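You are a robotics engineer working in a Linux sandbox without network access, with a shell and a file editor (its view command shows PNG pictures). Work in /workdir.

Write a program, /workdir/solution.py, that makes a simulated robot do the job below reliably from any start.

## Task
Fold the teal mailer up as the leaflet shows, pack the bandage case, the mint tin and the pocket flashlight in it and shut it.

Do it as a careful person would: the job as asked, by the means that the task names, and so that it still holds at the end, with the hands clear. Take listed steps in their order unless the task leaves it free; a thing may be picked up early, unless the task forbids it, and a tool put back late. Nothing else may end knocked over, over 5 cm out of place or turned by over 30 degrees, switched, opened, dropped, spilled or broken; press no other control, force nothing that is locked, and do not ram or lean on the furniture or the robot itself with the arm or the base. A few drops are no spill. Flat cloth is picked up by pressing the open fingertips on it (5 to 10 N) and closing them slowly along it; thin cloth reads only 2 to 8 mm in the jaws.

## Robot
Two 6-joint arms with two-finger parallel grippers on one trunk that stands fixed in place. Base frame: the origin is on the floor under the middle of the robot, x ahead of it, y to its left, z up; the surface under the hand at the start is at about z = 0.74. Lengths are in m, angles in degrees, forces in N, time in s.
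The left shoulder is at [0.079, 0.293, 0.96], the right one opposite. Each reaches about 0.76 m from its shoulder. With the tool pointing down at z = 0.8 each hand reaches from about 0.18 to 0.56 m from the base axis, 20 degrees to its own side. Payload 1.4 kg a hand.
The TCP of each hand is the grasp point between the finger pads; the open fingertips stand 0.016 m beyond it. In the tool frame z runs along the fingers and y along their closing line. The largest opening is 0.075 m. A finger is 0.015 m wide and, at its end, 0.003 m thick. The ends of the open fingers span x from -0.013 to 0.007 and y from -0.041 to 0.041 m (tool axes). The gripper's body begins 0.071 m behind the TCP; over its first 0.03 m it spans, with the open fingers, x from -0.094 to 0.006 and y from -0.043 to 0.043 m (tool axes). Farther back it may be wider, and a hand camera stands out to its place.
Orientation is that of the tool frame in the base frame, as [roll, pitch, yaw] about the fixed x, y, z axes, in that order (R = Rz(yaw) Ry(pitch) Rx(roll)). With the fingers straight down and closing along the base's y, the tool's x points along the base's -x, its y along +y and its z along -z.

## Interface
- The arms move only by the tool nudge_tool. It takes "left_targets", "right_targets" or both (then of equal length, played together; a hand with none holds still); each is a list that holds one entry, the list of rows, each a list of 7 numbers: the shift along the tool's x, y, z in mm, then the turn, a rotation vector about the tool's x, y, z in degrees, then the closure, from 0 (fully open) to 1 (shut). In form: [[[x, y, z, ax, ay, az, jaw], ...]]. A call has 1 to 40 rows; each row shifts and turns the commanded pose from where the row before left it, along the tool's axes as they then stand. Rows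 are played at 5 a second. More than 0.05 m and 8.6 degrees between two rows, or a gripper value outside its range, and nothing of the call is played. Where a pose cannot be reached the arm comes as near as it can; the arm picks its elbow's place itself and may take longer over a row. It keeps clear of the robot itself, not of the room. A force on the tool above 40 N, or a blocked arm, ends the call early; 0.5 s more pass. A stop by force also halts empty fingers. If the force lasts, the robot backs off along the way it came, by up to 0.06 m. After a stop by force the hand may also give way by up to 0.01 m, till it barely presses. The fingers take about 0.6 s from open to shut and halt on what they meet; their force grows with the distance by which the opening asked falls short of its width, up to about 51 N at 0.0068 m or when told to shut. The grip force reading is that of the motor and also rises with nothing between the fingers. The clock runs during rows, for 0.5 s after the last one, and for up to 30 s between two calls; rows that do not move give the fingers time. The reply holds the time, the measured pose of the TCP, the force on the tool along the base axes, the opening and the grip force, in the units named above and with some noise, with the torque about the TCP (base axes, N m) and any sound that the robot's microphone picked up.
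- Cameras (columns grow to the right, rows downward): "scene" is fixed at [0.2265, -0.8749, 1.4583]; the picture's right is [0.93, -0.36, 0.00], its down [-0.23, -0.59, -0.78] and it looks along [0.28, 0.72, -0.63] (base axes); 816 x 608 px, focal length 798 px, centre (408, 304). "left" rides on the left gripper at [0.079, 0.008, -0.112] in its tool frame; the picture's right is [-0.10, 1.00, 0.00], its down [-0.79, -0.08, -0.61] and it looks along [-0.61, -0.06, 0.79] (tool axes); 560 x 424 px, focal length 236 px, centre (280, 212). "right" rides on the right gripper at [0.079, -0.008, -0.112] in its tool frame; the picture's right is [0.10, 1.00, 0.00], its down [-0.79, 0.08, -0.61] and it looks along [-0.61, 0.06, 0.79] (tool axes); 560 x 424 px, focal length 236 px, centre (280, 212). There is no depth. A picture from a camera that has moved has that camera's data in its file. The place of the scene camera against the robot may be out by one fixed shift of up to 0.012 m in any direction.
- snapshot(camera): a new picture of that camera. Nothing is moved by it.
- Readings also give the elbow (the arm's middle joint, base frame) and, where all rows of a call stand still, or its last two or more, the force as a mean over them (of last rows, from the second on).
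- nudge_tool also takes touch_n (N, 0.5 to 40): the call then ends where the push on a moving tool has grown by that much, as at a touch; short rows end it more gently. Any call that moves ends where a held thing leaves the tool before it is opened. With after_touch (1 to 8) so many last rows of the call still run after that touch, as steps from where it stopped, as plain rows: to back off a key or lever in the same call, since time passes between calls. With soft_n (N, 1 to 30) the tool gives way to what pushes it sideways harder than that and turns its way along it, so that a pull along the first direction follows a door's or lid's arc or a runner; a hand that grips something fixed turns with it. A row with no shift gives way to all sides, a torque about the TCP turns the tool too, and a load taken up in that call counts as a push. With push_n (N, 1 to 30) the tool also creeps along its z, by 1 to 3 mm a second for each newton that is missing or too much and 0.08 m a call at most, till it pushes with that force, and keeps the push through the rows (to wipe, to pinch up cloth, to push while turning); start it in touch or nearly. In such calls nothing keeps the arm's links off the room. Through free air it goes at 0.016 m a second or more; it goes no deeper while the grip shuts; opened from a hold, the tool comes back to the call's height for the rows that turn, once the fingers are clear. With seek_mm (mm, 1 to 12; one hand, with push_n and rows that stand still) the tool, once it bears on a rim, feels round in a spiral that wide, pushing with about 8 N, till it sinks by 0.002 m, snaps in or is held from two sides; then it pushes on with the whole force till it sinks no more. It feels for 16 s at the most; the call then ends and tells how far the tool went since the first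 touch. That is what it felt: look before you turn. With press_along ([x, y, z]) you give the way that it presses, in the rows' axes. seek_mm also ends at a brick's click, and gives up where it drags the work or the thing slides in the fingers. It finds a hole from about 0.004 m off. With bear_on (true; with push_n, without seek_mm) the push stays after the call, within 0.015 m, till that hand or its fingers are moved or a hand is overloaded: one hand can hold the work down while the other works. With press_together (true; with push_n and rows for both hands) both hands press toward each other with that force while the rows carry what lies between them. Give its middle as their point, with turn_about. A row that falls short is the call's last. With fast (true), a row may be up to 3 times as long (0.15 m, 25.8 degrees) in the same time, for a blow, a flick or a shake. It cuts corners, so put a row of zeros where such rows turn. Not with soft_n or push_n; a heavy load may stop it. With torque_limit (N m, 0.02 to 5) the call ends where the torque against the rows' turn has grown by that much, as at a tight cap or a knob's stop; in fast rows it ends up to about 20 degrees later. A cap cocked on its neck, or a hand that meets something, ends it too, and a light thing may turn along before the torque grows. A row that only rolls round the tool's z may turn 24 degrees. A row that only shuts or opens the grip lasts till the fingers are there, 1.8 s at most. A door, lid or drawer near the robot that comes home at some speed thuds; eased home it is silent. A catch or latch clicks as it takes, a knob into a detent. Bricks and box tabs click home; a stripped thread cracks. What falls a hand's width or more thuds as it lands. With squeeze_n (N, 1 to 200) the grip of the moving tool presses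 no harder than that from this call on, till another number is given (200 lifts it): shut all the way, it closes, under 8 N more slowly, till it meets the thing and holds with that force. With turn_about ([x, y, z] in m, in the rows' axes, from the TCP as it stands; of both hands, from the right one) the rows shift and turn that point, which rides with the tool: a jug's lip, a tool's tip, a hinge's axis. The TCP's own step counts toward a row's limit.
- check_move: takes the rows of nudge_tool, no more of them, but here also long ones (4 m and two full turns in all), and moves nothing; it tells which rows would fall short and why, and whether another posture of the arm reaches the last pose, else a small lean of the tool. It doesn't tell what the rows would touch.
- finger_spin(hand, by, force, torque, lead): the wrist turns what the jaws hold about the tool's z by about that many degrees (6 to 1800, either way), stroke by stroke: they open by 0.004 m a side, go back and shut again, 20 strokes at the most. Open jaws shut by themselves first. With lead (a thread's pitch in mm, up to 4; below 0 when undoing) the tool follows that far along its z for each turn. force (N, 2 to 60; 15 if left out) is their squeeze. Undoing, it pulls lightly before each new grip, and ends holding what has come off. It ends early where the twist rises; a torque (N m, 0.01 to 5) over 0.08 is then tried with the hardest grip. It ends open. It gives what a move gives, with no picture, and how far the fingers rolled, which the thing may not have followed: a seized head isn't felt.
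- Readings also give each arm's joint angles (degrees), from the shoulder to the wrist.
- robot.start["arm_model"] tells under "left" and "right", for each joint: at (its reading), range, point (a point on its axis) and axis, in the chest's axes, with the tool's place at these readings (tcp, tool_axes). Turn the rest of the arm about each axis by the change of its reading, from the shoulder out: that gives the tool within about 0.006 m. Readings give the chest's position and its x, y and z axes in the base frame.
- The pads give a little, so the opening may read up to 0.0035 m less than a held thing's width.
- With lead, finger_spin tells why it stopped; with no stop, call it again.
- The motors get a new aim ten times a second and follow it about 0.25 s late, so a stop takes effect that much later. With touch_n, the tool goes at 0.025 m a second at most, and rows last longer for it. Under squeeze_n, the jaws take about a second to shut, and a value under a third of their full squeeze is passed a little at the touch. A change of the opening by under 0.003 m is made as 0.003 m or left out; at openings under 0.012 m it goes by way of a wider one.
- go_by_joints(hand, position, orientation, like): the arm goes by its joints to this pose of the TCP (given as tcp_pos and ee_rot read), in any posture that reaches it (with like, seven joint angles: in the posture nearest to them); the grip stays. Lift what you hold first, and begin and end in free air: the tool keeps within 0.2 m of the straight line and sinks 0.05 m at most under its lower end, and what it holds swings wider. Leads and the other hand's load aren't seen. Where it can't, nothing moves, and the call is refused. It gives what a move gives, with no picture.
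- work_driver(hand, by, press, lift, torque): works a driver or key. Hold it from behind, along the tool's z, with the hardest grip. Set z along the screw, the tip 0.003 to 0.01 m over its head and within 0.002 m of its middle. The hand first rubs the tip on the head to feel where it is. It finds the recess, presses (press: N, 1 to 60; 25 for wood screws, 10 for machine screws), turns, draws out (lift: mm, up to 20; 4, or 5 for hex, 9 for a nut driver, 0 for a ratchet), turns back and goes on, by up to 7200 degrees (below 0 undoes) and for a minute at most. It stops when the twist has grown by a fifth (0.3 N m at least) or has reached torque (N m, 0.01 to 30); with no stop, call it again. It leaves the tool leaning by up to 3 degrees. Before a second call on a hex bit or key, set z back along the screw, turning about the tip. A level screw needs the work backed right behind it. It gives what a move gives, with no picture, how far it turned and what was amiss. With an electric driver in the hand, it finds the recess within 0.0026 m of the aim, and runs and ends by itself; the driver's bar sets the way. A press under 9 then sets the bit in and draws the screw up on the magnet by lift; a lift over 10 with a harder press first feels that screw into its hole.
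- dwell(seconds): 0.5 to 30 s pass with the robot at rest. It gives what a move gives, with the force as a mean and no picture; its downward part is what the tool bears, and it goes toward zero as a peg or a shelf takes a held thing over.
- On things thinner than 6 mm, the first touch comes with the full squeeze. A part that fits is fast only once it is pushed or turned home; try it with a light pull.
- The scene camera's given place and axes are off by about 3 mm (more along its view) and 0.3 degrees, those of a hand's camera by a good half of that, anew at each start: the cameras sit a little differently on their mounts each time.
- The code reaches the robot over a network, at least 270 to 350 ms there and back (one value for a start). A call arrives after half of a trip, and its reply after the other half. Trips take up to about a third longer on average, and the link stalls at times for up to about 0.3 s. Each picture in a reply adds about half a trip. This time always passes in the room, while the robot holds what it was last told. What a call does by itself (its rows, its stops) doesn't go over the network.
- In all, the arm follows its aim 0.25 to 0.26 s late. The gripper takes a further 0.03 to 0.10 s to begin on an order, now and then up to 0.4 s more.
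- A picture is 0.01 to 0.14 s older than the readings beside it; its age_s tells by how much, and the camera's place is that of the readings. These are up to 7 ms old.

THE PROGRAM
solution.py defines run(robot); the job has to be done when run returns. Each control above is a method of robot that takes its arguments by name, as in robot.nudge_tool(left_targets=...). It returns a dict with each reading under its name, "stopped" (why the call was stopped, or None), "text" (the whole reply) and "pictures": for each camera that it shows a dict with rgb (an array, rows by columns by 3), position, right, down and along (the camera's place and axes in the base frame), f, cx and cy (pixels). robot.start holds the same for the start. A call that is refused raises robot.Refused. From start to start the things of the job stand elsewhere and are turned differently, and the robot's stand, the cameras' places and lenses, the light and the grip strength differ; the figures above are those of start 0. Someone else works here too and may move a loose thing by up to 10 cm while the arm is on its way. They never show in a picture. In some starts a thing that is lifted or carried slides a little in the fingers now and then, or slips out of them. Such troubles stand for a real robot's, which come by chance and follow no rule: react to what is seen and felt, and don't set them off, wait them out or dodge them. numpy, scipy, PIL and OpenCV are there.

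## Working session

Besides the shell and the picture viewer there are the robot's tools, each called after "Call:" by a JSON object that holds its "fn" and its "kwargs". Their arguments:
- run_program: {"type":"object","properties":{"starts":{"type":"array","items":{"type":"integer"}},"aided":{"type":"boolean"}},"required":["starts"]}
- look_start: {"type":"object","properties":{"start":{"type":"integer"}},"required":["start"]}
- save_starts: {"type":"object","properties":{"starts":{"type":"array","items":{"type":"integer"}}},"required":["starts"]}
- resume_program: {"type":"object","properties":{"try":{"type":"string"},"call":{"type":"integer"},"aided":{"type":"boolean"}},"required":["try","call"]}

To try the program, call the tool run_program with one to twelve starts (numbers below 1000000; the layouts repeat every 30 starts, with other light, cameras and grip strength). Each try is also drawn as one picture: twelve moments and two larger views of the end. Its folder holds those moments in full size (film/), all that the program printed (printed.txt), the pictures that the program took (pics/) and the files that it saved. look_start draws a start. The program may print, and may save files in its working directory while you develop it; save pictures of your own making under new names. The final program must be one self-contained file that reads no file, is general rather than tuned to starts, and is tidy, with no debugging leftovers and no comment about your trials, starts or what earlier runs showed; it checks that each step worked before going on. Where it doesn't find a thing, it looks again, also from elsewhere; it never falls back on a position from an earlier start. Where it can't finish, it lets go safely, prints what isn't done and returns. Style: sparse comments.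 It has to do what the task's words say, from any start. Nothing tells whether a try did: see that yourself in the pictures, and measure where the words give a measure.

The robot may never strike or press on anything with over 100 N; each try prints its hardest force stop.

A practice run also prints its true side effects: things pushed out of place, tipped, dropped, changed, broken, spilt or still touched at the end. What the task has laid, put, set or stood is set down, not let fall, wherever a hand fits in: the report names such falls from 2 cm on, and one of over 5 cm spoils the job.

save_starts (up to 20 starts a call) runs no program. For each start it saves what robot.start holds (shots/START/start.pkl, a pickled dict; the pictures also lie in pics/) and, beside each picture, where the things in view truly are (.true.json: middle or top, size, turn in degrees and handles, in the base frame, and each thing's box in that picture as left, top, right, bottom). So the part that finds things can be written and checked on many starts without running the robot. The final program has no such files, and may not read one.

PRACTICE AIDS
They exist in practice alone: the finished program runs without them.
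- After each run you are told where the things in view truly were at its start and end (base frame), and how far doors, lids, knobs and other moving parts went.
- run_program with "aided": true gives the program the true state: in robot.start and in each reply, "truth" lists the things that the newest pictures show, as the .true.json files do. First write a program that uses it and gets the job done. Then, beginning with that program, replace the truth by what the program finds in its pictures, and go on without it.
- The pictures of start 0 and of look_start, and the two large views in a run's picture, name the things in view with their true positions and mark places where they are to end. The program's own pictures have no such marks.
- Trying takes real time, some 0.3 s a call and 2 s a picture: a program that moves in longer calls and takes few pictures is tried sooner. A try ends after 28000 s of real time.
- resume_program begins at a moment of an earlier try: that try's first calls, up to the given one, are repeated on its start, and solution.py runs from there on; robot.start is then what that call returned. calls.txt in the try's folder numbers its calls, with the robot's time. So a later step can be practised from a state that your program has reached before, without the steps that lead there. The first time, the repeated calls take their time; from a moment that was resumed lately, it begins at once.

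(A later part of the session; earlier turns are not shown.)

```bash
cd /workdir; cat src/c_bot.py; cat src/dbg.py
```

```text
STIFFNESS=np.radians([80,80,80,10,10,10.])*1000
FRICTION=V(.28,.65,.55,.35,.42,.38)
SIZES={'left':6,'right':6,'box':3,'scene':6,'left mount':3,'right mount':3,**dict.fromkeys(CREASES,1)}
AT={name:np.arange(end-size,end) for (name,size),end in zip(SIZES.items(),np.cumsum(list(SIZES.values())))}
CAMERAS=('scene',*HANDS)
class Trouble(Exception):
    """A step didn't go as planned."""
class Goal:
    """True pose of the TCP, jaw closure, the force to put on the work and the tool point that puts it."""
    def __init__(s,p,R,jaw,F=(0,0,0),point=(0,0,16)): s.p=V(*p);s.R=R;s.jaw=jaw;s.F=V(*F);s.point=V(*point)
    def tip(s): return s.p+s.R@s.point
    def toward(s,other,u):
        R=s.R@rv(logR(s.R.T@other.R)*u);point=s.point+(other.point-s.point)*u
        return Goal(s.tip()+(other.tip()-s.tip())*u-R@point,R,s.jaw+(other.jaw-s.jaw)*u,s.F+(other.F-s.F)*u,point)
    def but(s,shift=(0,0,0),jaw=None,F=None): return Goal(s.p+shift,s.R,s.jaw if jaw is None else jaw,s.F if F is None else F,s.point)
    def slack(s): return s.but(F=(0,0,0))
def aim(tip,along,plate,jaw=1,finger=None,F=(0,0,0),depth=16):
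    """Goal with the fingers along one direction and their plates toward another; finger picks one of the two tips."""
    z=unit(along);x=unit(z*(plate@z)-plate);R=np.stack([x,np.cross(z,x),z],1)
    point=V(0,0 if finger is None else np.sign(finger@R[:,1])*(1-jaw)*37.5,depth)
    return Goal(tip-R@point,R,jaw,F,point)
class Command:
    """What an arm was last told: pose, joint angles, the way friction acts, a correction, and the goal behind it."""
    def __init__(s,pose,q,drag,trim,goal): s.pose,s.q,s.drag,s.trim,s.goal=pose,q,drag,trim,goal
class Bot:
    """Moves the soft arms to true poses, and tracks joint errors, cameras, box and creases in one Kalman filter."""
    def __init__(s,robot):
        s.robot=robot;s.last=robot.start;s.clicks=0;s.leaflet=None;s.held={};s.cmd={};s.adrift=set()
        s.white={name:white_level(picture) for name,picture in robot.start['pictures'].items()}
        s.chain={h:Chain(robot.start['arm_model'][h],V(*s.last['chest position'])*1000) for h in HANDS}
        s.x=np.zeros(sum(SIZES.values()));s.P=np.eye(len(s.x))*.1;s.doubt('scene',(8,8,8,0,0,0))
        for h in HANDS: s.doubt(h,(1,1.5,2,2.5,1.5,2));s.doubt(h+' mount',1.5);s.resync(h,1-s.opening(h)/75)
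    def call(s,control,**arguments):
        try: reply=getattr(s.robot,control)(**arguments)
        except s.robot.Refused as error: raise Trouble(str(error)) from error
        if 'left_tcp_pos' in reply: s.last=reply
        s.clicks+=str(reply.get('heard','')).count('click')
        return reply
    def reading(s,h): return V(*s.last[h+'_tcp_pos'])*1000,Rotation.from_euler('xyz',s.last[h+'_ee_rot'],degrees=True).as_matrix()
    def joints(s,h): return s.chain[h].solve(*s.reading(h),V(*s.last[h+'_joint angles'])[Chain.MOVING])[0]
    def true(s,h): return s.chain[h].pose(s.joints(h)+s.x[AT[h]])
    def force(s,h): return V(*s.last.get(h+'_mean force',s.last[h+'_contact_force']))
    def opening(s,h): return s.last[h+'_opening']*1000
    def goal(s,h): return s.cmd[h].goal
    def lag(s,h): p,R=s.true(h);return s.goal(h).tip()-p-R@s.goal(h).point
    def box(s): return s.x[AT['box']]
    def off(s,target): return V(*(s.box()-target)[:2],wrap(s.box()[2]-target[2]))
    def angle(s,crease): return s.x[AT[crease][0]]
    def angles(s): return dict(zip(CREASES,s.x[-len(CREASES):]))
    def tip_in_box(s,h): return (s.goal(h).tip()-s.lag(h)-posed((0,0,0),s.box()))@Rz(s.box()[2])
    def resync(s,h,jaw): s.cmd[h]=Command(s.reading(h),s.joints(h),np.zeros(6),np.zeros(6),Goal(*s.true(h),jaw))
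    def doubt(s,name,sigma,value=None):
        i=AT[name]
        if value is not None: s.x[i]=value;s.P[i,:]=0;s.P[:,i]=0
        s.P[i,i]+=np.square(sigma)
    def at(s,h,point,along=(0,0,-1),plate=(0,1,0),jaw=1,finger=None,F=(0,0,0),depth=16):
        """Goal in the box's frame, written for the right hand and mirrored for the left."""
        M=Rz(s.box()[2])*V(SIDE[h],1,1)
        return aim(posed((0,0,0),s.box())+M@point,M@along,M@plate,jaw,None if finger is None else M@finger,M@F,depth)
    def margin(s,h,goal):
        """Degrees that the joints have to spare at a goal; below zero where it is out of reach."""
        chain=s.chain[h];q,error=chain.solve(goal.p,goal.R,V(-heading(goal.p-chain.points[0]),25,85,65,90,0))
        return min(chain.margin(q),q[2]-28)-10*error
    def command(s,h,before,goal):
        """Aim beyond the goal by what the joints give under its force and their friction."""
        chain,offset=s.chain[h],s.x[AT[h]];q=chain.nearest(goal.p,goal.R,before.q+offset)-offset
        drag=np.clip(before.drag+(q-before.q)/.25,-1,1);trim=before.trim*np.exp(-np.abs(q-before.q).max()/15)
        J=chain.jacobian(q+offset)[2];torque=np.degrees(J[:3].T@goal.F)+J[3:].T@np.cross(goal.R@goal.point,goal.F)
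        told=q+torque/STIFFNESS+drag*FRICTION+trim
        s.log_limit(h,told,goal)
        return Command(chain.pose(np.clip(told,chain.range[:,0]+1,chain.range[:,1]-1)),q,drag,trim,goal)
    def plan(s,ways,step,turn):
        """One command per row and hand, the hands keeping pace from goal to goal."""
        plans={h:[s.cmd[h]] for h in ways}
        for i in range(max(map(len,ways.values()))):
            legs={h:(plans[h][-1].goal,way[min(i,len(way)-1)]) for h,way in ways.items()}
            n=max(max(norm(b.p-a.p)/step,norm(logR(a.R.T@b.R))/turn,norm(b.F-a.F)/4,abs(b.jaw-a.jaw)*3,1) for a,b in legs.values());n=int(np.ceil(n-1e-6))
            for k in range(n):
                new={h:s.command(h,plans[h][-1],a.toward(b,(k+1)/n)) for h,(a,b) in legs.items()};old={h:plans[h][-1].pose for h in ways}
                shifts={h:(c.pose[0]-old[h][0],logR(old[h][1].T@c.pose[1])) for h,c in new.items()}
                m=int(max(max(norm(d)/48,norm(w)/8.4) for d,w in shifts.values()))+1
                for h,c in new.items():
                    for u in np.arange(1,m+1)/m: plans[h].append(Command((old[h][0]+shifts[h][0]*u,old[h][1]@rv(shifts[h][1]*u)),c.q,c.drag,c.trim,c.goal))
        return plans
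    def move(s,ways,step=30,turn=7,hold=0,carrying=False,**options):
        """Take the hands through their goals. Card that leaves the fingers ends the move only when carrying."""
        plans={h:plan+plan[-1:]*hold for h,plan in s.plan(ways,step,turn).items()}
        def row(a,b):
            (p0,R0),(p1,R1)=a.pose,b.pose
            return np.r_[R0.T@(p1-p0),logR(R0.T@R1),np.clip(b.goal.jaw,0,1)].round(5).tolist()
        for first in range(0,max(map(len,plans.values()))-1,40):
            parts={h:plan[first:first+41] for h,plan in plans.items()}
            reply=s.call('nudge_tool',**{h+'_targets':[list(map(row,part,part[1:]))] for h,part in parts.items()},**options)
            short={h:str(v) for h in ways for k,v in reply.items() if k.startswith(h+' hand out of reach')};stop=reply['stopped'] or ''
            last=min(map(int,re.findall(r'row (\d+)',' '.join([stop,*short.values()]))),default=40)
            idle={h:[s.goal(h)] for h in HANDS if stop and h not in ways}
            for h,part in parts.items():
                s.cmd[h]=part[min(last,len(part)-1)];s.doubt(h,.05+.25*np.minimum(np.abs(s.cmd[h].q-part[0].q)/10,1))
            for h in HANDS if stop else short: s.resync(h,s.goal(h).jaw);s.adrift.add(h)
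            if not stop and not short: continue
            misses=re.findall(r'short by ([\d.]+) m and ([\d.]+)',' '.join(short.values()))
            if stop and(carrying or 'held thing left' not in stop): raise Trouble(stop)
            if any(float(m)>.015 or float(a)>15 for m,a in misses): raise Trouble('a pose is out of reach')
            rest={h:[c.goal for c in plan[first+last+1:] or plan[-1:]*bool(stop)] for h,plan in plans.items()}
            return s.move({**rest,**idle},step,turn,carrying=carrying,**options) if all(rest.values()) else None
    def anchor(s,h):
        """A stop leaves the commanded pose uncertain; in free air, an absolute move makes it known again."""
        if h not in s.adrift: return
        p,R=s.cmd[h].pose;s.adrift.remove(h);s.log('  anchor',h,s.lag(h))
        s.call('go_by_joints',hand=h,position=(p/1000).tolist(),orientation=Rotation.from_matrix(R).as_euler('xyz',degrees=True).tolist(),like=list(s.last[h+'_joint angles']))
    def settle(s,h,tolerance=1.,tries=2):
        for _ in range(tries):
            if norm(s.lag(h))<=tolerance: return
            c=s.cmd[h];error=c.q-s.joints(h);c.trim=c.trim+np.clip(error,-1,1)*.7;c.drag=np.clip(c.drag+error/1.2,-1,1)
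            s.move({h:[c.goal]})
    def view(s,name):
        view=View(name,s.call('snapshot',camera=name)['pictures'][name],s.white[name])
        if name in HANDS:
            view.q=s.joints(name);p,R=s.chain[name].pose(view.q);view.p0=R.T@(view.p0-p);view.R0=R.T@view.R0
        view.R,view.p=s.camera(view,s.x);return view
    def camera(s,view,x):
        error=x[AT[view.name]]
        if view.name=='scene': return rv(error[3:])@view.R0,view.p0+error[:3]
        p,R=s.chain[view.name].pose(view.q+error);return R@view.R0,p+R@(view.p0+x[AT[view.name+' mount']])
    def from_box(s,view,x):
        R,p=s.camera(view,x);B=Rz(x[AT['box']][2]);return B.T@R,B.T@(p-posed((0,0,0),x[AT['box']]))
    def match(s,view,x,radius):
        """Distances in pixels from the expected silhouette to the edges seen, and how they change with the state."""
        def angles(x): return dict(zip(CREASES,x[-len(CREASES):]))
        names,flat,pixels,normals=outline(view,s.from_box(view,x),angles(x));offsets,found=find_edges(view,pixels,normals,radius)
        names,flat,normals,pixels=names[found],flat[found],normals[found],(pixels+offsets[:,None]*normals)[found];X=fold(names,flat,angles(x))
        def errors(y,X): return ((view.project(X,s.from_box(view,y))[0]-pixels)*normals).sum(1)
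        error=errors(x,X);J=np.zeros((len(error),len(x)))
        for name in('box',view.name,view.name+' mount',*CREASES):
            for i in AT.get(name,()):
                y=x.copy();y[i]+=.02;J[:,i]=(errors(y,fold(names,flat,angles(y)) if name in CREASES else X)-error)/.02
        return error,J
    def refine(s,views,radii=(16,10,6,4,3,3)):
        x=s.x.copy();prior=np.linalg.inv(s.P)
        for radius in radii:
            error,J=map(np.concatenate,zip(*(s.match(view,x,radius) for view in views)));dx=0*x
            for scale in(radius/2,radius/4,radius/5):
                weight=1/(1+((error+J@dx)/scale)**2)**2/max(1.2,radius/2.5)**2
                H=J.T@(J*weight[:,None])+prior;dx=-np.linalg.solve(H,J.T@(weight*error)+prior@(x-s.x))
            x+=dx
        s.x,s.P=x,np.linalg.inv(H)
        for view in views: view.R,view.p=s.camera(view,x)
    def card_evidence(s,view):
        """Evidence for card at half size, without the leaflet's teal drawings."""
        evidence=cv2.resize(view.evidence('card')[1:-1,1:-1],(round(view.w/2),round(view.h/2)),interpolation=cv2.INTER_AREA)
        if s.leaflet is not None:
            pixels,depth=view.project(posed(on_leaflet(np.linspace(20,420,9),np.linspace(0,300,7)),s.leaflet))
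            if (depth>60).sum()>2: cv2.fillConvexPoly(evidence,cv2.convexHull(np.int32(pixels[depth>60]/2)),0)
        return evidence
    def stray(s,views):
        """Share of the teal in the views that lies off the expected card."""
        seen=off=0
        for view in views:
            teal=s.card_evidence(view)>.7;mask=silhouette(view,s.from_box(view,s.x),s.angles(),.5)[0]
            seen+=teal.sum();off+=(teal&(cv2.dilate(mask,np.ones((5,5),np.uint8))==0)).sum()
        return off/(seen+200)
    def scan(s,views,crease):
        """Try all angles of a crease, and take another than the expected one where the views speak for it."""
        seen=[(view,s.from_box(view,s.x),s.card_evidence(view)) for view in views];now=s.angles()
        def score(choice): return sum((silhouette(view,pose,{**now,**choice},.5)[0]*e).sum()/200 for view,pose,e in seen)
        def change(choice): return max(abs(a-now[name]) for name,a in choice.items())
        best=max(choices(crease),key=lambda choice:score(choice)-change(choice)/60)
        if change(best)>8 and score(best)-score({})>.4:
            s.log('  scan',crease,now[crease],V(*best.values()),score(best)-score({}))
            for name,a in best.items(): s.doubt(name,5,a)
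    def search(s,views):
        s.doubt('box',(8,8,3),seek(views,'card',weighted(card_points(s.angles(),40)),s.box(),(120,120,30),(12,12,5),pull=.0005)[0])
    def look(s,*cameras,creases=(),search=True):
        """Update the filter from new pictures. Where they don't fit it, search for the box and the named creases."""
        views=[s.view(name) for name in cameras];before=s.x.copy(),s.P.copy();s.refine(views);stray=s.stray(views)
        if search and stray>.012:
            first=s.x,s.P;s.x,s.P=before;s.search(views)
            for crease in creases: s.scan(views,crease)
            s.refine(views);s.log('  searched',stray,s.stray(views),s.box())
            if s.stray(views)>.7*stray: s.x,s.P=first
        for view in views: view.R,view.p=s.camera(view,s.x)
        known=s.angles()
        for crease in creases: s.scan(views,crease)
        if known!=s.angles(): s.refine(views)
        s.show(views)
        return views
import pickle,inspect
class Debug:
    """mixin: logs, truth comparison, checkpoints"""
    T=None
    def __init__(s,robot,ck=None):
        s.calls=0;s.T={};s.fresh={};s.told={};s.said={};s.warned=-1;s.file=open('log.txt','a')
        s.adrift=set()
        if ck: s.__dict__.update(pickle.load(open(ck,'rb')));s.robot=robot;s.last=robot.start;s.truth(robot.start)
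        else: s.truth(robot.start);super().__init__(robot)
    def truth(s,r):
        if r.get('truth') is not None: s.fresh={t['name'].replace('teal mailer ',''):t for t in r['truth']};s.T.update(s.fresh)
    def log(s,*a): print(*['('+','.join(f'{v:.0f}' for v in x.ravel())+')' if isinstance(x,np.ndarray) else float(f'{x:.3g}') if isinstance(x,float) else x for x in a],file=s.file,flush=True)
    def call(s,control,**kw):
        r=super().call(control,**kw);s.calls+=1;s.truth(r)
        if r.get('stopped'): s.log('STOP',s.calls,r['stopped'][11:75])
        for k,v in r.items():
            if 'left_tcp_pos' in r and k not in('stopped','text','time_s','truth','pictures','arm_model','taken','stops so far') and not k.startswith(('left_','right_','chest','stopped')) and 'joints allow' not in k: s.log('EXTRA',s.calls,k[:60],str(v)[:160])
        return r
    def log_limit(s,h,q,g):
        c=s.chain[h]
        if (c.margin(q)<1 or q[2]<27) and s.warned!=s.calls: s.warned=s.calls;s.log('LIMIT',s.calls,h,q,g.tip())
    def ang(s):
        ab=lambda n:''.join(w[0] for w in n.split()).upper()
        m=s.T.get('teal mailer')
        if not m: return ''
        new={ab(n):t['now'] for n,t in sorted(s.fresh.items()) if 'now' in t and abs(t['now']-s.told.get(ab(n),0))>(.7 if ab(n)=='FW' and 75<t['now']<100 else 2.5)};s.told.update(new)
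        e=V(m['centre'][0]*1000,m['centre'][1]*1000,m['yaw'])-s.box();e[2]=wrap(e[2])
        return "| T{:+.0f},{:+.0f},{:+.0f}".format(*e)+(f" t{m['tilt']}" if m['tilt'] else '')+''.join(f" {k}={v:.0f}" for k,v in new.items())
    def tab(s,h):
        g=lambda n:s.T.get(f'{h} {n}',{}).get('now',0);o,t,i=g('outer wall'),g('wall top'),g('inner wall')
        p=V(103.2,1.25)+71.1*ray(o)+6.8*ray(o+t)+72.9*ray(o+t+i)
        return f'tab {p[0]:.1f},{p[1]:.1f} o{o:.1f} t{t:.0f} g{s.opening(h):.1f}/{s.last[h+"_gripper_force"]:.0f} F'+','.join(f'{v:.0f}' for v in s.force(h)@Rz(s.box()[2])*V(SIDE[h],1,1))+f" FW{s.T.get('front wall',{}).get('now',0):.0f} BW{s.T.get('back wall',{}).get('now',0):.0f}"
    def show(s,views):
        tag=inspect.stack()[2].function;ims=[]
        for v in views:
            im=np.clip(v.image*130,0,255).astype(np.uint8)
            for u in outline(v,s.from_box(v,s.x),s.angles())[2]: cv2.circle(im,tuple(np.round(u*8).astype(int).tolist()),8,(255,0,0),-1,cv2.LINE_AA,3)
            ims.append(cv2.resize(im,None,fx=424/v.h,fy=424/v.h))
        cv2.imwrite(f'v{s.calls:03d}_{tag}.png',np.hstack(ims)[...,::-1])
        ab=lambda n:''.join(w[0] for w in n.split()) if ' ' in n else n
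        new={k:v for k,v in s.angles().items() if abs(v-s.said.get(k,0))>2.5};s.said.update(new)
        s.log('look',s.calls,tag,f'{s.stray(views)*100:.1f}%',s.box(),' '.join(f'{ab(k)}={v:.0f}' for k,v in new.items()),s.ang())
    def check(s,name):
        d={k:v for k,v in s.__dict__.items() if k not in('robot','file','last') and not callable(v)}
        pickle.dump(d,open(f'ck_{s.calls:03d}.pkl','wb'));s.log('CK',s.calls,name,f"{s.last['time_s']:.0f}s")
    def item_error(s,item,pose):
        t=s.fresh.get(item)
        if t is None or pose is None: return ''
        e=V(t['centre'][0]*1000,t['centre'][1]*1000,t['yaw'])-pose;e[2]=wrap(e[2],180)
        return 'T{:+.0f},{:+.0f},{:+.0f} z{:.0f}'.format(*e,t['centre'][2]*1000-748)+(f" tilt{t['tilt']}" if t['tilt'] else '')
    def peek(s,*names):
        if not getattr(s,'peeking',0): return
        views=[s.view(n) for n in names];ims=[cv2.resize(np.clip(v.image*130,0,255).astype(np.uint8),None,fx=424/v.h,fy=424/v.h) for v in views]
        cv2.imwrite(f'p{s.calls:03d}.png',np.hstack(ims)[...,::-1]);s.log('peek',s.calls,*[x for h in names if h in HANDS for x in(s.tip_in_box(h),s.force(h),s.opening(h))],s.ang())
```

```bash
cd /workdir; sed -n 1,170p src/d_fold.py
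```

```text
CLOSING_POSE=V(405,20,-90);WING_POSE={'left':V(422,10,-86),'right':V(418,0,-102)}
def lean(forward=0,inward=0):
    """Direction of the fingers, tipped toward the lid and toward the box's middle."""
    return unit([-np.tan(np.radians(inward)),np.tan(np.radians(forward)),-1])
def turned(a): return V(-sind(a),cosd(a),0)
def on_tuck(lid,tuck,off=0): return lid_corner(lid)+44*swung(lid+tuck)+(CARD/2+off)*swung(lid+tuck-90)
class Flap:
    """A flat panel as one finger raises it, in the plane square to its crease."""
    def __init__(s,bot,h,name,crease,outward,length,plate,skew,stiffness):
        s.bot,s.h,s.name,s.length,s.plate,s.skew,s.stiffness=bot,h,name,length,plate,V(*skew),stiffness
        s.crease,s.outward=V(*crease,0),V(*outward,0)
    def at(s,r,z,F=(0,0),tilt=.22,jaw=0,swing=0):
        return s.bot.at(s.h,s.crease+s.outward*r+UP*z,s.skew-UP-s.outward*tilt,turned(s.plate+swing),jaw,s.outward,s.outward*F[0]+UP*F[1])
    def finger(s):
        d=s.bot.tip_in_box(s.h)*V(SIDE[s.h],1,1)-s.crease;d=V(d@s.outward,d[2]);return norm(d),heading(d)
class Folder(Bot):
    """The folds. Each is written for the right hand, in the box's frame."""
    pressed=False
    def park(s,*hands):
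        ways={}
        for h in hands or HANDS:
            rest=Goal((330,s.box()[1]-230*SIDE[h],TABLE+180),Rz(20*SIDE[h])@DOWN,1);now=s.goal(h).slack()
            ways[h]=[now.but(UP*max(0,TABLE+130-now.p[2])),rest.but(jaw=now.jaw),rest]
        s.move(ways,step=45)
        for h in ways: s.anchor(h)
    def back_off(s,h):
        """Take the load off, let go and back away along the fingers."""
        now=Goal(*s.true(h),s.goal(h).jaw);free=now.but(jaw=max(0,1-(s.opening(h)+40)/75));s.held.pop(h,None)
        s.move({h:[now,free,free,free,free]+[free.but(70*unit(2*UP-now.R[:,2]))]*bool(now.p[2]<TABLE+200)},step=15,squeeze_n=40)
    def hold(s,h,x,y,force,plate=20,forward=5,inward=25):
        def over(z,F=0): return s.at(h,(x,y,CARD+z),lean(forward,inward),turned(plate),F=-F*UP)
        s.held[h]=over(0,force);s.move({h:[over(88),over(14),over(6),over(2),over(0),s.held[h]]})
    def release(s,h,up=90):
        now=s.goal(h).slack();s.held.pop(h,None);return [now,now.but(UP*up)]
    def work(s,h,way,**options):
        """One hand works while the other, pressing the card down, takes up half of its sideways push."""
        if OTHER[h] not in s.held: return s.move({h:way},**options)
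        held=s.held[OTHER[h]];working,holding=[],[]
        for goal in way:
            F=goal.F*V(1,1,0);line=unit((held.tip()-goal.tip())*V(1,1,0))
            if F@line>.75*norm(F)>0: F=F+.7*(line*(F@F)/(F@line)-F)
            working.append(goal.but(F=F+goal.F*UP));holding.append(held.but(F=held.F*UP-F/2))
        s.move({h:working,OTHER[h]:holding},**options)
    def follow(s,h,way,tolerance=7,limit=22,**options):
        """Along a way on which the card resists, making up for the lag as it shows."""
        extra=np.zeros(3)
        for i in range(0,len(way),2):
            part=way[i:i+2]
            for _ in range(3):
                s.work(h,[goal.but(F=goal.F+extra) for goal in part],hold=1,**options);lag=s.lag(h);part=part[-1:]
                s.log('  follow',s.tip_in_box(h),lag@Rz(s.box()[2]),s.opening(h),s.ang())
                extra=extra*.8+.15*lag;extra*=min(1,4/(norm(extra)+1e-9))
                if norm(lag)<tolerance: break
            if norm(lag)>limit: raise Trouble('the card is stuck')
    def lift(s,flap,top=65,thrust=(6,6,4.5,2.7,2.7,2.7),rock=0):
        """Press a finger pad against the panel's edge and take it up by friction."""
        h,L,P=flap.h,flap.length,flap.at;push=thrust[0]
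        def on_edge(a): return P(*(ray(a)*(L-2)-V(0,1)),ray(a+90)*(flap.stiffness+.5)*min(a/12,1)-ray(a)*np.interp(a,(0,15,30,50,65,80),thrust),.22-rock*max(0,a-10)/70)
        for _ in range(3):
            s.move({h:[P(L+8,80),P(L+8,12)]},step=45);s.glance(h);s.move({h:[P(L+7,5)]});s.settle(h,2.5)
            s.work(h,[P(L+7,0),P(L+7,0,(0,-5)),P(L+7,0,(0,-5)),P(L,0,(-push,-5))],step=4,hold=2);r,a=flap.finger();s.log('  push',V(r-L,a),s.ang())
            if r>L-14:
                s.work(h,[P(L,0,(-push,-2))]+[on_edge(a) for a in(0,2,4,6,9,12,16,21,27,34,42,50,58,top)],step=50,hold=1);r,a=flap.finger();s.log('  lift',V(r-L,a),s.ang())
            clear=ray(max(a,0)*.45)*L+V(10,12);s.work(h,[s.goal(h).slack(),P(*clear),P(clear[0],85)]);s.doubt('box',(3,3,1.5));s.doubt(flap.name,6,max(0,.5*(a-12)))
            s.glance(h,flap.name)
            if s.angle(flap.name)>11: return
        raise Trouble(f'the {flap.name} could not be lifted')
    def sweep(s,flap,rest,flat,press,swing=0,seconds=1):
        """Reach under a raised panel and lay it over flat, so that it springs back to upright."""
        h,L,P,k=flap.h,flap.length,flap.at,flap.stiffness;r=L-19;angles=[a for a in(80,94,108,126,144,162) if a<flat-10];rest=min(rest,55);depth=min(19,L*sind(rest)-3)
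        def under(u,load=1):
            a=rest+(66-rest)*u;F=ray(a+90)*1.15*min(1,.3+4*u)-ray(a)*(1.25-u)
            return P(*(ray(a)*(L-3)-ray(66)*(depth+(16-depth)*u*u)),F*k*load,.45,.45)
        def over(a,f=1): return P(*(ray(a)*r+V(0,(a-90)/45*CARD)),ray(a+90)*f*k*(1.1+a/250),.45-max(0,a-90)/300,.45,swing*np.clip((a-90)/45,0,1))
        def outside(z,gap=8): return P(L*cosd(rest)+gap,z,tilt=.45,jaw=.45)
        s.move({h:[outside(110,20),outside(L*sind(rest)+8,12)]},step=45);s.glance(h);s.move({h:[outside(max(4,L*sind(rest)-17))]},step=5)
        s.work(h,[under(0,0),under(0)]+[under(u) for u in np.arange(1,11)/10],step=15,hold=1);s.log('  under',V(*flap.finger()),s.lag(h),s.ang())
        down=over(flat).but(F=unit(over(flat).F)*press).but((over(flat).tip()-P(0,0).tip())*press/200)
        s.work(h,[over(a) for a in angles]+[down],step=15);s.call('dwell',seconds=seconds);s.log('  flat',V(*flap.finger()),s.ang())
        s.work(h,[over(a,(a-90)/120) for a in(162,144,126,108)]+[P(0,r,tilt=.45,jaw=.45),P(20,L+25,tilt=.45,jaw=.45)],step=25);s.doubt('box',(3,3,1.5))
    def pry(s,h):
        """One fingertip holds the base down; the other, in the notch, squeezes the front wall's edge and turns it up."""
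        def P(wall,tilt,gap,F=0,share=1,out=(0,0),jaw=None):
            edge=V(-61.5,CARD/2)+V(-cosd(wall),sind(wall))*61.8-V(sind(wall),cosd(wall))*CARD/2+out
            goal=s.at(h,(1.5,*edge),(0,-sind(wall+tilt),-cosd(wall+tilt)),(-1,0,0),1-gap/75,(0,-1,0))
            return Goal(goal.p,goal.R,jaw or goal.jaw,-F*UP,goal.point*V(1,2*share-1,1))
        def near(*out,F=0): return P(0,-6,75,F,out=out)
        top=max([21]+[a for a in range(24,43,3) if s.margin(h,P(a,-2,60))>2])
        s.move({h:[near(-4,90),near(-4,14)]},step=45);s.glance(h);s.move({h:[near(-6,7)]});s.settle(h,1.5,3)
        s.move({h:[near(-6,1),near(-4,0,F=3),near(-2,0,F=8)]},step=4,hold=1)
        def rocked(u,gap): return P(0,8*u-6,gap,8+8*min(1,2*u),max(0,1-u))
        for u in np.arange(.4,.9,.12):
            s.move({h:[rocked(0,s.opening(h))]*2+[rocked(0,68)]*3+[rocked(u,68)]*3+[rocked(u,54)]},hold=4,squeeze_n=9);gap=s.opening(h)+1;s.log('  pry',u,gap,s.tip_in_box(h),s.ang())
            if gap>58: break
        else: raise Trouble('missed the edge of the front wall')
        s.move({h:[P(a,-2,gap,16,-.25,jaw=.5) for a in np.linspace(max(2,8*u-3),top,12)]},hold=1);s.call('dwell',seconds=12);s.log('  pried',top,s.opening(h),s.lag(h),s.ang())
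        if s.opening(h)<42: raise Trouble('the front wall slipped')
        free=P(top,-2,gap,4,0).but(jaw=0);s.move({h:[free,free,free.slack(),free.slack().but(UP*30),P(10,0,75,out=(0,70))]},squeeze_n=50)
        s.doubt('front',2,.58*(top-12));s.doubt('box',(6,3,1.5));s.park(h);s.look(*CAMERAS,creases=['front'])
    def fold_front(s):
        h='left' if s.box()[1]>15 else 'right'
        if s.angle('front')<5: s.pry(h)
        s.check('pried');s.hold(OTHER[h],5,37,17,plate=55,inward=36,forward=-8)
        s.sweep(Flap(s,h,'front',(42,-61.5),(0,-1),70.5,90,(-.3,0,0),3.5),s.angle('front'),165,25,25,20);s.move({OTHER[h]:s.release(OTHER[h])});s.doubt('front',5,90)
        for h in HANDS: s.doubt(h+' front ear',8,-40)
    def fold_back_ear(s,h):
        flap=Flap(s,h,h+' back ear',(99.8,92),(1,0),58.2,0,(0,.15,0),1.2);s.hold(OTHER[h],45,35,15)
        if s.angle(h+' back ear')<12: s.lift(flap)
        s.sweep(flap,s.angle(h+' back ear'),180,6);s.move({OTHER[h]:s.release(OTHER[h])});s.doubt(h+' back ear',5,92)
    def fold_front_ear(s,h):
        """Pinch the standing ear and roll the wrist until it lies against the front wall."""
        ear=h+' front ear';s.hold(OTHER[h],45,10,12,inward=28)
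        def P(b,v=50,jaw=1,wall=None):
            a=wall or min(s.angle('front'),88 if b>0 else 99);up,inward=V(0,-cosd(a),sind(a)),V(0,sind(a),cosd(a))
            def along(b): return V(cosd(b),0,0)+inward*sind(b)
            return s.at(h,V(99.8,-61.5,CARD/2)+up*v+along(b)*37,-up,along(max(b,10)),jaw)
        s.move({h:[P(s.angle(ear),130,.2),P(s.angle(ear),90,.2)]},step=45);s.glance(h,ear);b=s.angle(ear);first=max(b,8)
        s.move({h:[P(b,85,.2),P(b,52,.2),P((b+first-8)/2,50,.6),P(first,50,.7),P(first)]},hold=2,squeeze_n=200);s.log('  pinched',s.opening(h),s.ang())
        s.move({h:[P(b) for b in np.arange(176,first,-8)[::-1]]},turn=8.2);s.call('dwell',seconds=15);s.log('  swept',s.opening(h),s.ang())
        s.move({h:[P(b) for b in range(160,95,-8)]+[P(95,wall=93),P(95,wall=93),P(95,wall=89),P(93,50,.7,89),P(92,110,.7,89)]},turn=8.2)
        s.move({OTHER[h]:s.release(OTHER[h])});s.doubt(ear,5,90);s.doubt('front',3);s.doubt('box',(3,3,1.5))
    def curl_side(s,h):
        """Lift the side strip by its end, with a thrust that bends the last crease and spares the top one."""
        s.hold(OTHER[h],10,5,15);s.lift(Flap(s,h,h+' inner',(177,5),(1,0),74,0,(0,.2,0),1.9),71,(7,10,11,9,6,4.5),.4)
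        s.move({OTHER[h]:s.release(OTHER[h])});s.doubt(h+' top',1.5);s.doubt(h+' outer',3)
    def on_ear(s,h,wall,lag,ear,jaw=1,out=0,F=(0,0,0)):
        """The fingers on both faces of a back ear, with the tool's tilt lag degrees behind the back wall's."""
        v=V(0,cosd(wall),sind(wall));u=V(cosd(ear),0,0)+V(0,-sind(wall),cosd(wall))*sind(ear);d=u*cosd(lag)+v*sind(lag)
        return s.at(h,V(99.8,61.5,CARD/2)+v*np.interp(lag,(0,50),(34,37))+u*np.interp(lag,(0,50),(27,35))+d*out,-d,v,jaw,F=F)
    def take_ear(s,h,lag):
        def P(jaw,out=0,lag=lag): return s.on_ear(h,s.angle('back'),lag,s.angle(h+' back ear'),jaw,out)
        near=P(.42,38,lag-4).but(UP*24);s.move({h:[near.but(UP*50),near]},step=40);s.glance(h)
        s.move({h:[P(.42,35),P(.42)]});s.settle(h);s.move({h:[P(1)]},hold=3,squeeze_n=200);s.log('  pinch',s.lag(h),s.opening(h),s.ang())
        if not 1<s.opening(h)<4.5: raise Trouble('missed the ear')
    def leave_ear(s,h):
        now=s.goal(h).slack();s.held.pop(h,None)
        s.move({h:[now,now.but(jaw=.55),now.but(jaw=.55),now.but(UP*12-20*now.R[:,2],.55),now.but(UP*45-30*now.R[:,2],.55)]});s.doubt(h+' back ear',2)
    def swing_back(s,h,lag,top,ear):
        walls,ears=np.linspace(s.angle('back'),top,7),np.interp(range(7),(0,3),(s.angle(h+' back ear'),ear))
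        s.move({h:[s.on_ear(h,wall,lag,e,F=-3*UP) for wall,e in zip(walls,ears)]},hold=1,turn=5,carrying=True);s.log('  swung',s.lag(h),s.ang())
        s.x[AT['box'][:2]]-=s.lag(h)[:2];s.doubt('box',(3,3,2));s.doubt('back',3,top);s.doubt(h+' back ear',3,ear)
    def slide(s,target,grips):
        """Slide the box to a pose by what the hands hold; grips gives their goals at the box's present pose."""
        start,shift,ways=s.box(),-s.off(target),[]
        for u in np.linspace(0,1,5): s.x[AT['box']]=start+shift*u;ways.append(grips())
        s.move({h:[goals[h] for goals in ways] for h in ways[0]},step=20,turn=4,hold=1);s.doubt('box',(5,5,3))
    def raise_back(s):
        """The hands take turns at the back ears; the left one ends holding the wall upright."""
        if s.angle('back')<38: s.take_ear('left',-7);s.swing_back('left',-7,50,76);s.take_ear('right',45);s.leave_ear('left')
        else: s.take_ear('right',45)
        s.swing_back('right',45,92,s.angle('right back ear'));s.take_ear('left',50)
        s.slide(CLOSING_POSE,lambda:{h:s.on_ear(h,s.angle('back'),lag,s.angle(h+' back ear'),F=-2*UP) for h,lag in zip(HANDS,(50,45))});s.leave_ear('right')
        s.hold_back(85)
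    def turn_ear_in(s,h):
        """Let go of the ear and nudge it inward: one that stands out over the side strip would keep that down."""
        loose=s.goal(h).but(jaw=.8);s.move({h:[loose,loose,loose.slack()]+[s.on_ear(h,89,50,ear,.8) for ear in(112,112,94)]});s.log('  ear',s.lag(h),s.ang())
        s.leave_ear(h);s.doubt(h+' back ear',2,94)
    def hold_back(s,wall):
        s.held['left']=s.on_ear('left',wall,50,s.angle('left back ear'),F=-9*UP);s.move({'left':[s.held['left']]},hold=1);s.doubt('back',2,wall+1)
    def roll_way(s,h):
        """One finger raises the side strip and leads its end over the ears and down inside; the other backs the wall."""
        a0,bend0=s.angle(h+' outer'),s.angle(h+' top')+s.angle(h+' inner')
        def P(p,tilt,gap,F=(0,0)): return s.at(h,(p[0],18,p[1]),(-sind(tilt)*cosd(40),sind(40),-cosd(tilt)*cosd(40)),(0,1,0),1-gap/75,(-1,0,0),(F[0],0,F[1]))
        def between(p,q,F): return P(p,-heading(q-p),norm(q-p),F)
        def face(a,bend,r): return V(103.2,CARD/2)+76*ray(a)+r*ray(a+bend)-3*ray(a+bend+90)
        bent=max(60,bend0+5);edge,low=face(a0,bend0,74),face(a0,bent,23);rise=[]
        come=[P((200,150),20,10),P(edge+(25,60),35,8),P(edge+(22,10),45,8),P((max(edge[0],low[0])+10,low[1]),45,8)]
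        for u in np.linspace(0,1,9):
            a,bend=a0+(90-a0)*u,bent+(66-bent)*u;p,F=face(a,bend,23+29*u*u),ray(a+bend+75)*2
            rise.append(P(p,45,8+55*min(1,1.4*u),F) if u<1 else between(p,V(105,60),F))
```

```bash
cd /workdir; sed -n 171,298p src/d_fold.py
```

```text
        inside=((178,52,57,4),(195,51,48,6),(210,49,40,7),(225,47,33,8),(240,46,29,8),(255,45,26,7))
        return come,rise,[between(V(99,73+3*(a<200))+ray(a)*r-ray(a+90)*3,V(104.5,z),(-3,-F)) for a,r,z,F in inside]
    def roll_side(s,h):
        high,near=s.roll_way(h)[0][:2];s.move({h:[s.goal(h).but(UP*50),high]},step=40);s.anchor(h);s.move({h:[near]},step=40);s.glance(h);come,rise,inside=s.roll_way(h)
        s.move({h:come[2:]},step=20)
        s.follow(h,rise,step=12,tolerance=12)
        s.follow(h,inside,limit=38,step=12,squeeze_n=6);s.log('  in',s.lag(h),s.opening(h),s.ang())
    def seat(s,h):
        """Pinch the rolled wall, ease the grip so that the tabs stay over their slots, and press with the palm."""
        def P(gap,F=0): return s.at(h,(100,-36,79+2*(F==0)),lean(40),(0,1,0),1-gap/75,F=-F*UP,depth=-71)
        s.clicks=0;s.move({h:[P(0).but(UP*11)]},hold=3,squeeze_n=9)
        for F in(14,19,24):
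            s.move({h:[P(0,F)]},hold=3);s.log('  pinched',F,s.tip_in_box(h),s.tab(h))
            if s.opening(h)<10: break
        if not 6<s.opening(h)<13: raise Trouble('the side is not rolled in')
        for gap in(9.5,9.8,9.2,10.1)*4:
            s.move({h:[P(13)]},hold=1,squeeze_n=25);s.move({h:[P(gap)]},hold=2);s.log('  gap',gap,s.tab(h))
            if s.last[h+'_gripper_force']>32: continue
            s.move({h:[P(gap,25)]},hold=6);press=25+np.clip(28-s.force(h)[2],-4,6)
            if s.clicks<2: s.call('dwell',seconds=5)
            s.log('  press',s.tab(h));s.move({h:[P(14,press)]},hold=8);s.log('  open',s.tab(h))
            if s.clicks>=2: break
        else: raise Trouble('the tabs did not click')
        s.held[h]=P(0,11);s.move({h:[s.held[h]]},squeeze_n=25);s.doubt('front',1.5,89)
        for crease in('outer','top','inner','front ear','back ear'): s.doubt(f'{h} {crease}',1,90)
    def leave_wall(s,h):
        now=s.goal(h).slack();s.held.pop(h,None);free=now.but(jaw=.55)
        return [now,now,free,free,free.but(Rz(s.box()[2])@V(0,-.15,1)*(TABLE+125-free.p[2]))]
    def close_side(s,h):
        for _ in range(3):
            try:
                s.roll_side(h)
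                if h=='right': s.hold_back(90)
                s.check('rolled');return s.seat(h)
            except Trouble as trouble: s.log('TROUBLE',str(trouble)[:50],s.ang());s.back_off(h)
            if h=='right': s.hold_back(85)
            for crease,rest in(('outer',42),('top',8),('inner',68)): s.doubt(f'{h} {crease}',10,rest)
            s.park(h);s.glance(h,h+' outer',h+' inner')
        raise Trouble(f'the {h} side would not close')
    def close_sides(s):
        s.raise_back();s.check('raised');s.close_side('right');s.turn_ear_in('left');s.check('right');s.close_side('left')
        s.move({h:[s.goal(h).but(jaw=.55)]*2+[goal.but(jaw=.55) for goal in s.leave_wall(h)[2:]] for h in HANDS})
        s.doubt('back',1,89.5);s.doubt('front',1,89.5);s.doubt('box',(4,4,2))
    def on_wall(s,h,jaw=1,up=0,F=(0,0,0)): return s.at(h,(100,-27,56+up),lean(42),(0,1,0),jaw,F=F)
    def take_wall(s,h):
        s.move({h:[s.on_wall(h,.5,110),s.on_wall(h,.5,60)]},step=45);s.glance(h)
        s.move({h:[s.on_wall(h,.5,35),s.on_wall(h,.5)]});s.settle(h,2.5);s.move({h:[s.on_wall(h)]},hold=2,squeeze_n=40);s.log('  wall',s.opening(h),s.lag(h),s.ang())
        if not 5<s.opening(h)<16: raise Trouble('missed the side wall')
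    def carry(s,h,target):
        """Slide the box by the wall that the hand holds."""
        start=s.box();shift=-s.off(target);pull=V(*shift[:2],0)@Rz(start[2]);pull*=V(SIDE[h],1,1)*2/(norm(pull)+5);way=[]
        for u in np.linspace(0,1,5): s.x[AT['box']]=start+shift*u;way.append(s.on_wall(h,F=pull*(u<1)))
        s.move({h:way},step=20,turn=4,hold=1);s.doubt('box',(6,6,3));s.look('scene',h)
        s.held[h]=s.on_wall(h,F=-10*UP);s.move({h:[s.held[h]]})
    def lid_angle(s): return s.angle('lid')+s.angle('back')-90
    def wing_way(s,h):
        """A level hand pushes the wing round and pinches it flat against the lid."""
        Y=61.5-53*sind(s.lid_angle())
        def P(x,y,gap,F=(0,0),z=125): return s.at(h,(x,y,z),(-cosd(20),0,-sind(20)),UP,1-gap/75,(0,-1,0),(*F,0))
        def behind(b):
            normal,load,ahead=ray(90-b),min(1,b/15),max(0,cosd(b));p=V(92.2,Y-9*load*ahead)+45*ray(-b)+normal*(1.3+3*ahead)
            return P(*p,np.interp(b,(0,60),(12,55)) if b<110 else Y+np.interp(b,(110,140),(8,1.3))-p[1],-normal*V(3,3*(b<100))*load)
        come=[P(180,Y+22,12,z=180),P(155,Y+22,12),P(137,Y+16,12),behind(0)]
        leave=[behind(150),behind(135),P(72,Y-45,56),P(150,Y-45,56),P(175,Y-45,56,z=190)]
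        return come,[behind(b) for b in range(15,166,15)]+[P(48,Y-3.7,0)],leave
    def fold_wing(s,h):
        g=OTHER[h];s.take_wall(g);s.carry(g,WING_POSE[h])
        s.move({h:[s.goal(h).but(UP*30),s.wing_way(h)[0][0]]},step=45);s.glance(h);come,push,leave=s.wing_way(h)
        s.move({h:come[1:]});s.follow(h,push[:8],step=15)
        s.work(h,push[8:],hold=3,step=15,squeeze_n=30);s.log('  flat',s.opening(h),s.ang());s.work(h,leave);s.doubt(h+' wing',4,92);s.doubt('lid',4)
        s.park(h);s.move({g:s.leave_wall(g)})
    def backed(s,h,step):
        """While one hand does a step, the other's fingertips stand behind the box so that it can't slide away."""
        g=OTHER[h]
        def P(x,gap,z,F=0): return s.at(g,(x,67.5+gap,z),lean(0,45),F=-F*UP)
        s.move({g:[P(190,20,130),P(150,16,60)]},step=45);s.glance(g);s.move({g:[P(65,14,16),P(65,4,9)]});s.settle(g,2)
        s.move({g:[P(65,3,z) for z in(5,2,0)]+[P(65,3,0,6)]},hold=1);s.log('  stop',s.tip_in_box(g),s.force(g),s.ang())
        way=[P(65,3,0),P(65,8,10),P(100,16,25),P(190,20,130)]
        try: step(h)
        finally: s.move({g:way})
    def crease_tuck(s,h):
        """Pinch the tuck and swing it forward; then the upper finger pushes it on, toward the lid's crease."""
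        def P(lid,tuck,jaw=1,out=0,tilt=None,load=0,finger=None):
            along=swung(lid+tuck if tilt is None else tilt);tip=lid_corner(lid)+44*swung(lid+tuck)+out*along
            return s.at(h,(35,*tip),(0,*-along),(-1,0,0),jaw,finger,V(0,1.2,-4.4)*load)
        def near(out): return P(s.lid_angle(),s.angle('tuck'),.3,out,max(30,s.lid_angle()+s.angle('tuck')))
        s.move({h:[s.goal(h).but(UP*40),near(50).but(Rz(s.box()[2])@V(130*SIDE[h],-60,0)),near(50)]},step=45);s.glance(h,'lid')
        s.move({h:[near(25),near(0)]});s.settle(h,2.5)
        lid,tuck=s.lid_angle(),s.angle('tuck');bend=max(0,30-lid-tuck);start=V(lid+.2*bend,tuck+.8*bend)
        s.move({h:[P(*start,.75),P(*start)]},hold=3,squeeze_n=200);s.log('  pinch',s.opening(h),s.ang())
        if not 1<s.opening(h)<4.5: raise Trouble('missed the tuck')
        s.move({h:[P(*a,load=min(.7,i/4)) for i,a in enumerate(np.linspace(start,(4,82),7))]},hold=1,turn=6);s.log('  swung',s.lag(h),s.opening(h),s.ang())
        def push(tuck,load=1,jaw=.45,out=0): return P(4,tuck,jaw,out,84,load,UP)
        s.move({h:[push(82,.9,.85),push(84,1,.7),push(90)]},hold=1);s.log('  open',s.lag(h),s.ang())
        s.follow(h,[push(tuck) for tuck in(97,104,110,116)],step=12)
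        s.move({h:[push(105,.6),push(80,.2),push(50,0),push(50,0,out=50)]},step=15);s.doubt('tuck',6,58);s.doubt('lid',5,0);s.doubt('box',(4,4,2))
    def on_lid(s,h,p,tilt,gap,F=(0,0),finger=-1): return s.at(h,(10,*p),lean(tilt),(-1,0,0),1-gap/75,(0,finger,0),(0,*F))
    def take_lid(s,h):
        """One finger bends the tuck under and brings the lid forward; the other closes lightly on the lid."""
        def P(lid,tuck,gap=75,load=0,off=0):
            p=on_tuck(lid,tuck,off);F=np.linalg.solve([(-z,y) for y,z in(p-lid_corner(lid),p-HINGE)],(200,170))
            return s.on_lid(h,p,np.interp(p[1],(150,205),(14,30)),gap,F*load)
        def above(off): return P(s.lid_angle(),s.angle('tuck'),off=off)
        s.come_over(h,lambda:above(45));lid,tuck=s.lid_angle(),s.angle('tuck');end=max(26,lid);s.move({h:[above(45),above(8)]})
        s.follow(h,[P(lid+(end-lid)*u*u,tuck+(112-tuck)*u,np.interp(u,(.7,1),(75,54)),u**.7) for u in np.arange(1,7)/6],step=12,tolerance=5)
        s.move({h:[P(end,112,44,.6).but(jaw=1)]},hold=5,squeeze_n=4);s.log('  lid',s.tip_in_box(h),s.opening(h),s.ang());s.doubt('tuck',5,60)
        if not 28<s.opening(h)<53: raise Trouble('missed the lid')
        return end
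    def come_over(s,h,goal):
        s.move({h:[goal().but(Rz(s.box()[2])@V(150*SIDE[h],-40,0)),goal()]},step=45);s.glance(h,'lid')
    def at_lid(s,h,lid,F=0,tilt=14,gap=75,r=95,up=0): return s.on_lid(h,HINGE+r*swung(lid-1)+V(0,up),tilt,gap,(0,-F),1)
    def tuck_in(s,h):
        """Swing the lid down and let the tuck out against the inside of the front wall."""
        first=s.take_lid(h);r=norm(on_tuck(26,112)+(s.opening(h)+44)/2*ray(14)-HINGE)
        for lid in(a for a in(36,46,54,59,63,67,71) if a>first):
            s.move({h:[s.at_lid(h,lid,2.5,lid-12,s.opening(h),r).but(jaw=1)]},turn=5);s.log('  down',s.lag(h),s.opening(h),s.ang())
            if s.opening(h)<15 and lid<59: raise Trouble('the lid slipped')
            if s.opening(h)<25 or heading(s.tip_in_box(h)[1:]-HINGE)>154.5: break
        gap=s.opening(h);s.move({h:[s.at_lid(h,67,3,tilt,gap+more,r) for tilt,more in((44,4),(32,8),(16,14))]},turn=5,squeeze_n=20);s.log('  out',s.tip_in_box(h),s.lag(h),s.opening(h),s.ang())
    def shut_lid(s,h):
        s.pressed=False
        if s.lid_angle()<58: s.tuck_in(h)
        else: s.come_over(h,lambda:s.at_lid(h,66,up=50));s.move({h:[s.at_lid(h,66,up=15),s.at_lid(h,66)]},step=10)
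        s.move({h:[s.at_lid(h,lid,F) for lid,F in((70,4),(80,6),(90,8),(90,12))]},step=6,hold=4);s.log('  home',s.tip_in_box(h),s.force(h),s.ang())
        s.move({h:[s.at_lid(h,90,up=up) for up in(0,80)]});s.pressed=True;s.doubt('lid',3,90);s.doubt('tuck',1,90);s.doubt('box',(5,5,3))
    def glance(s,h,*creases):
        before=s.box();s.look('scene',h,creases=creases)
        if s.held and norm((s.box()-before)*V(1,1,2))>30: raise Trouble('the box has moved')
```

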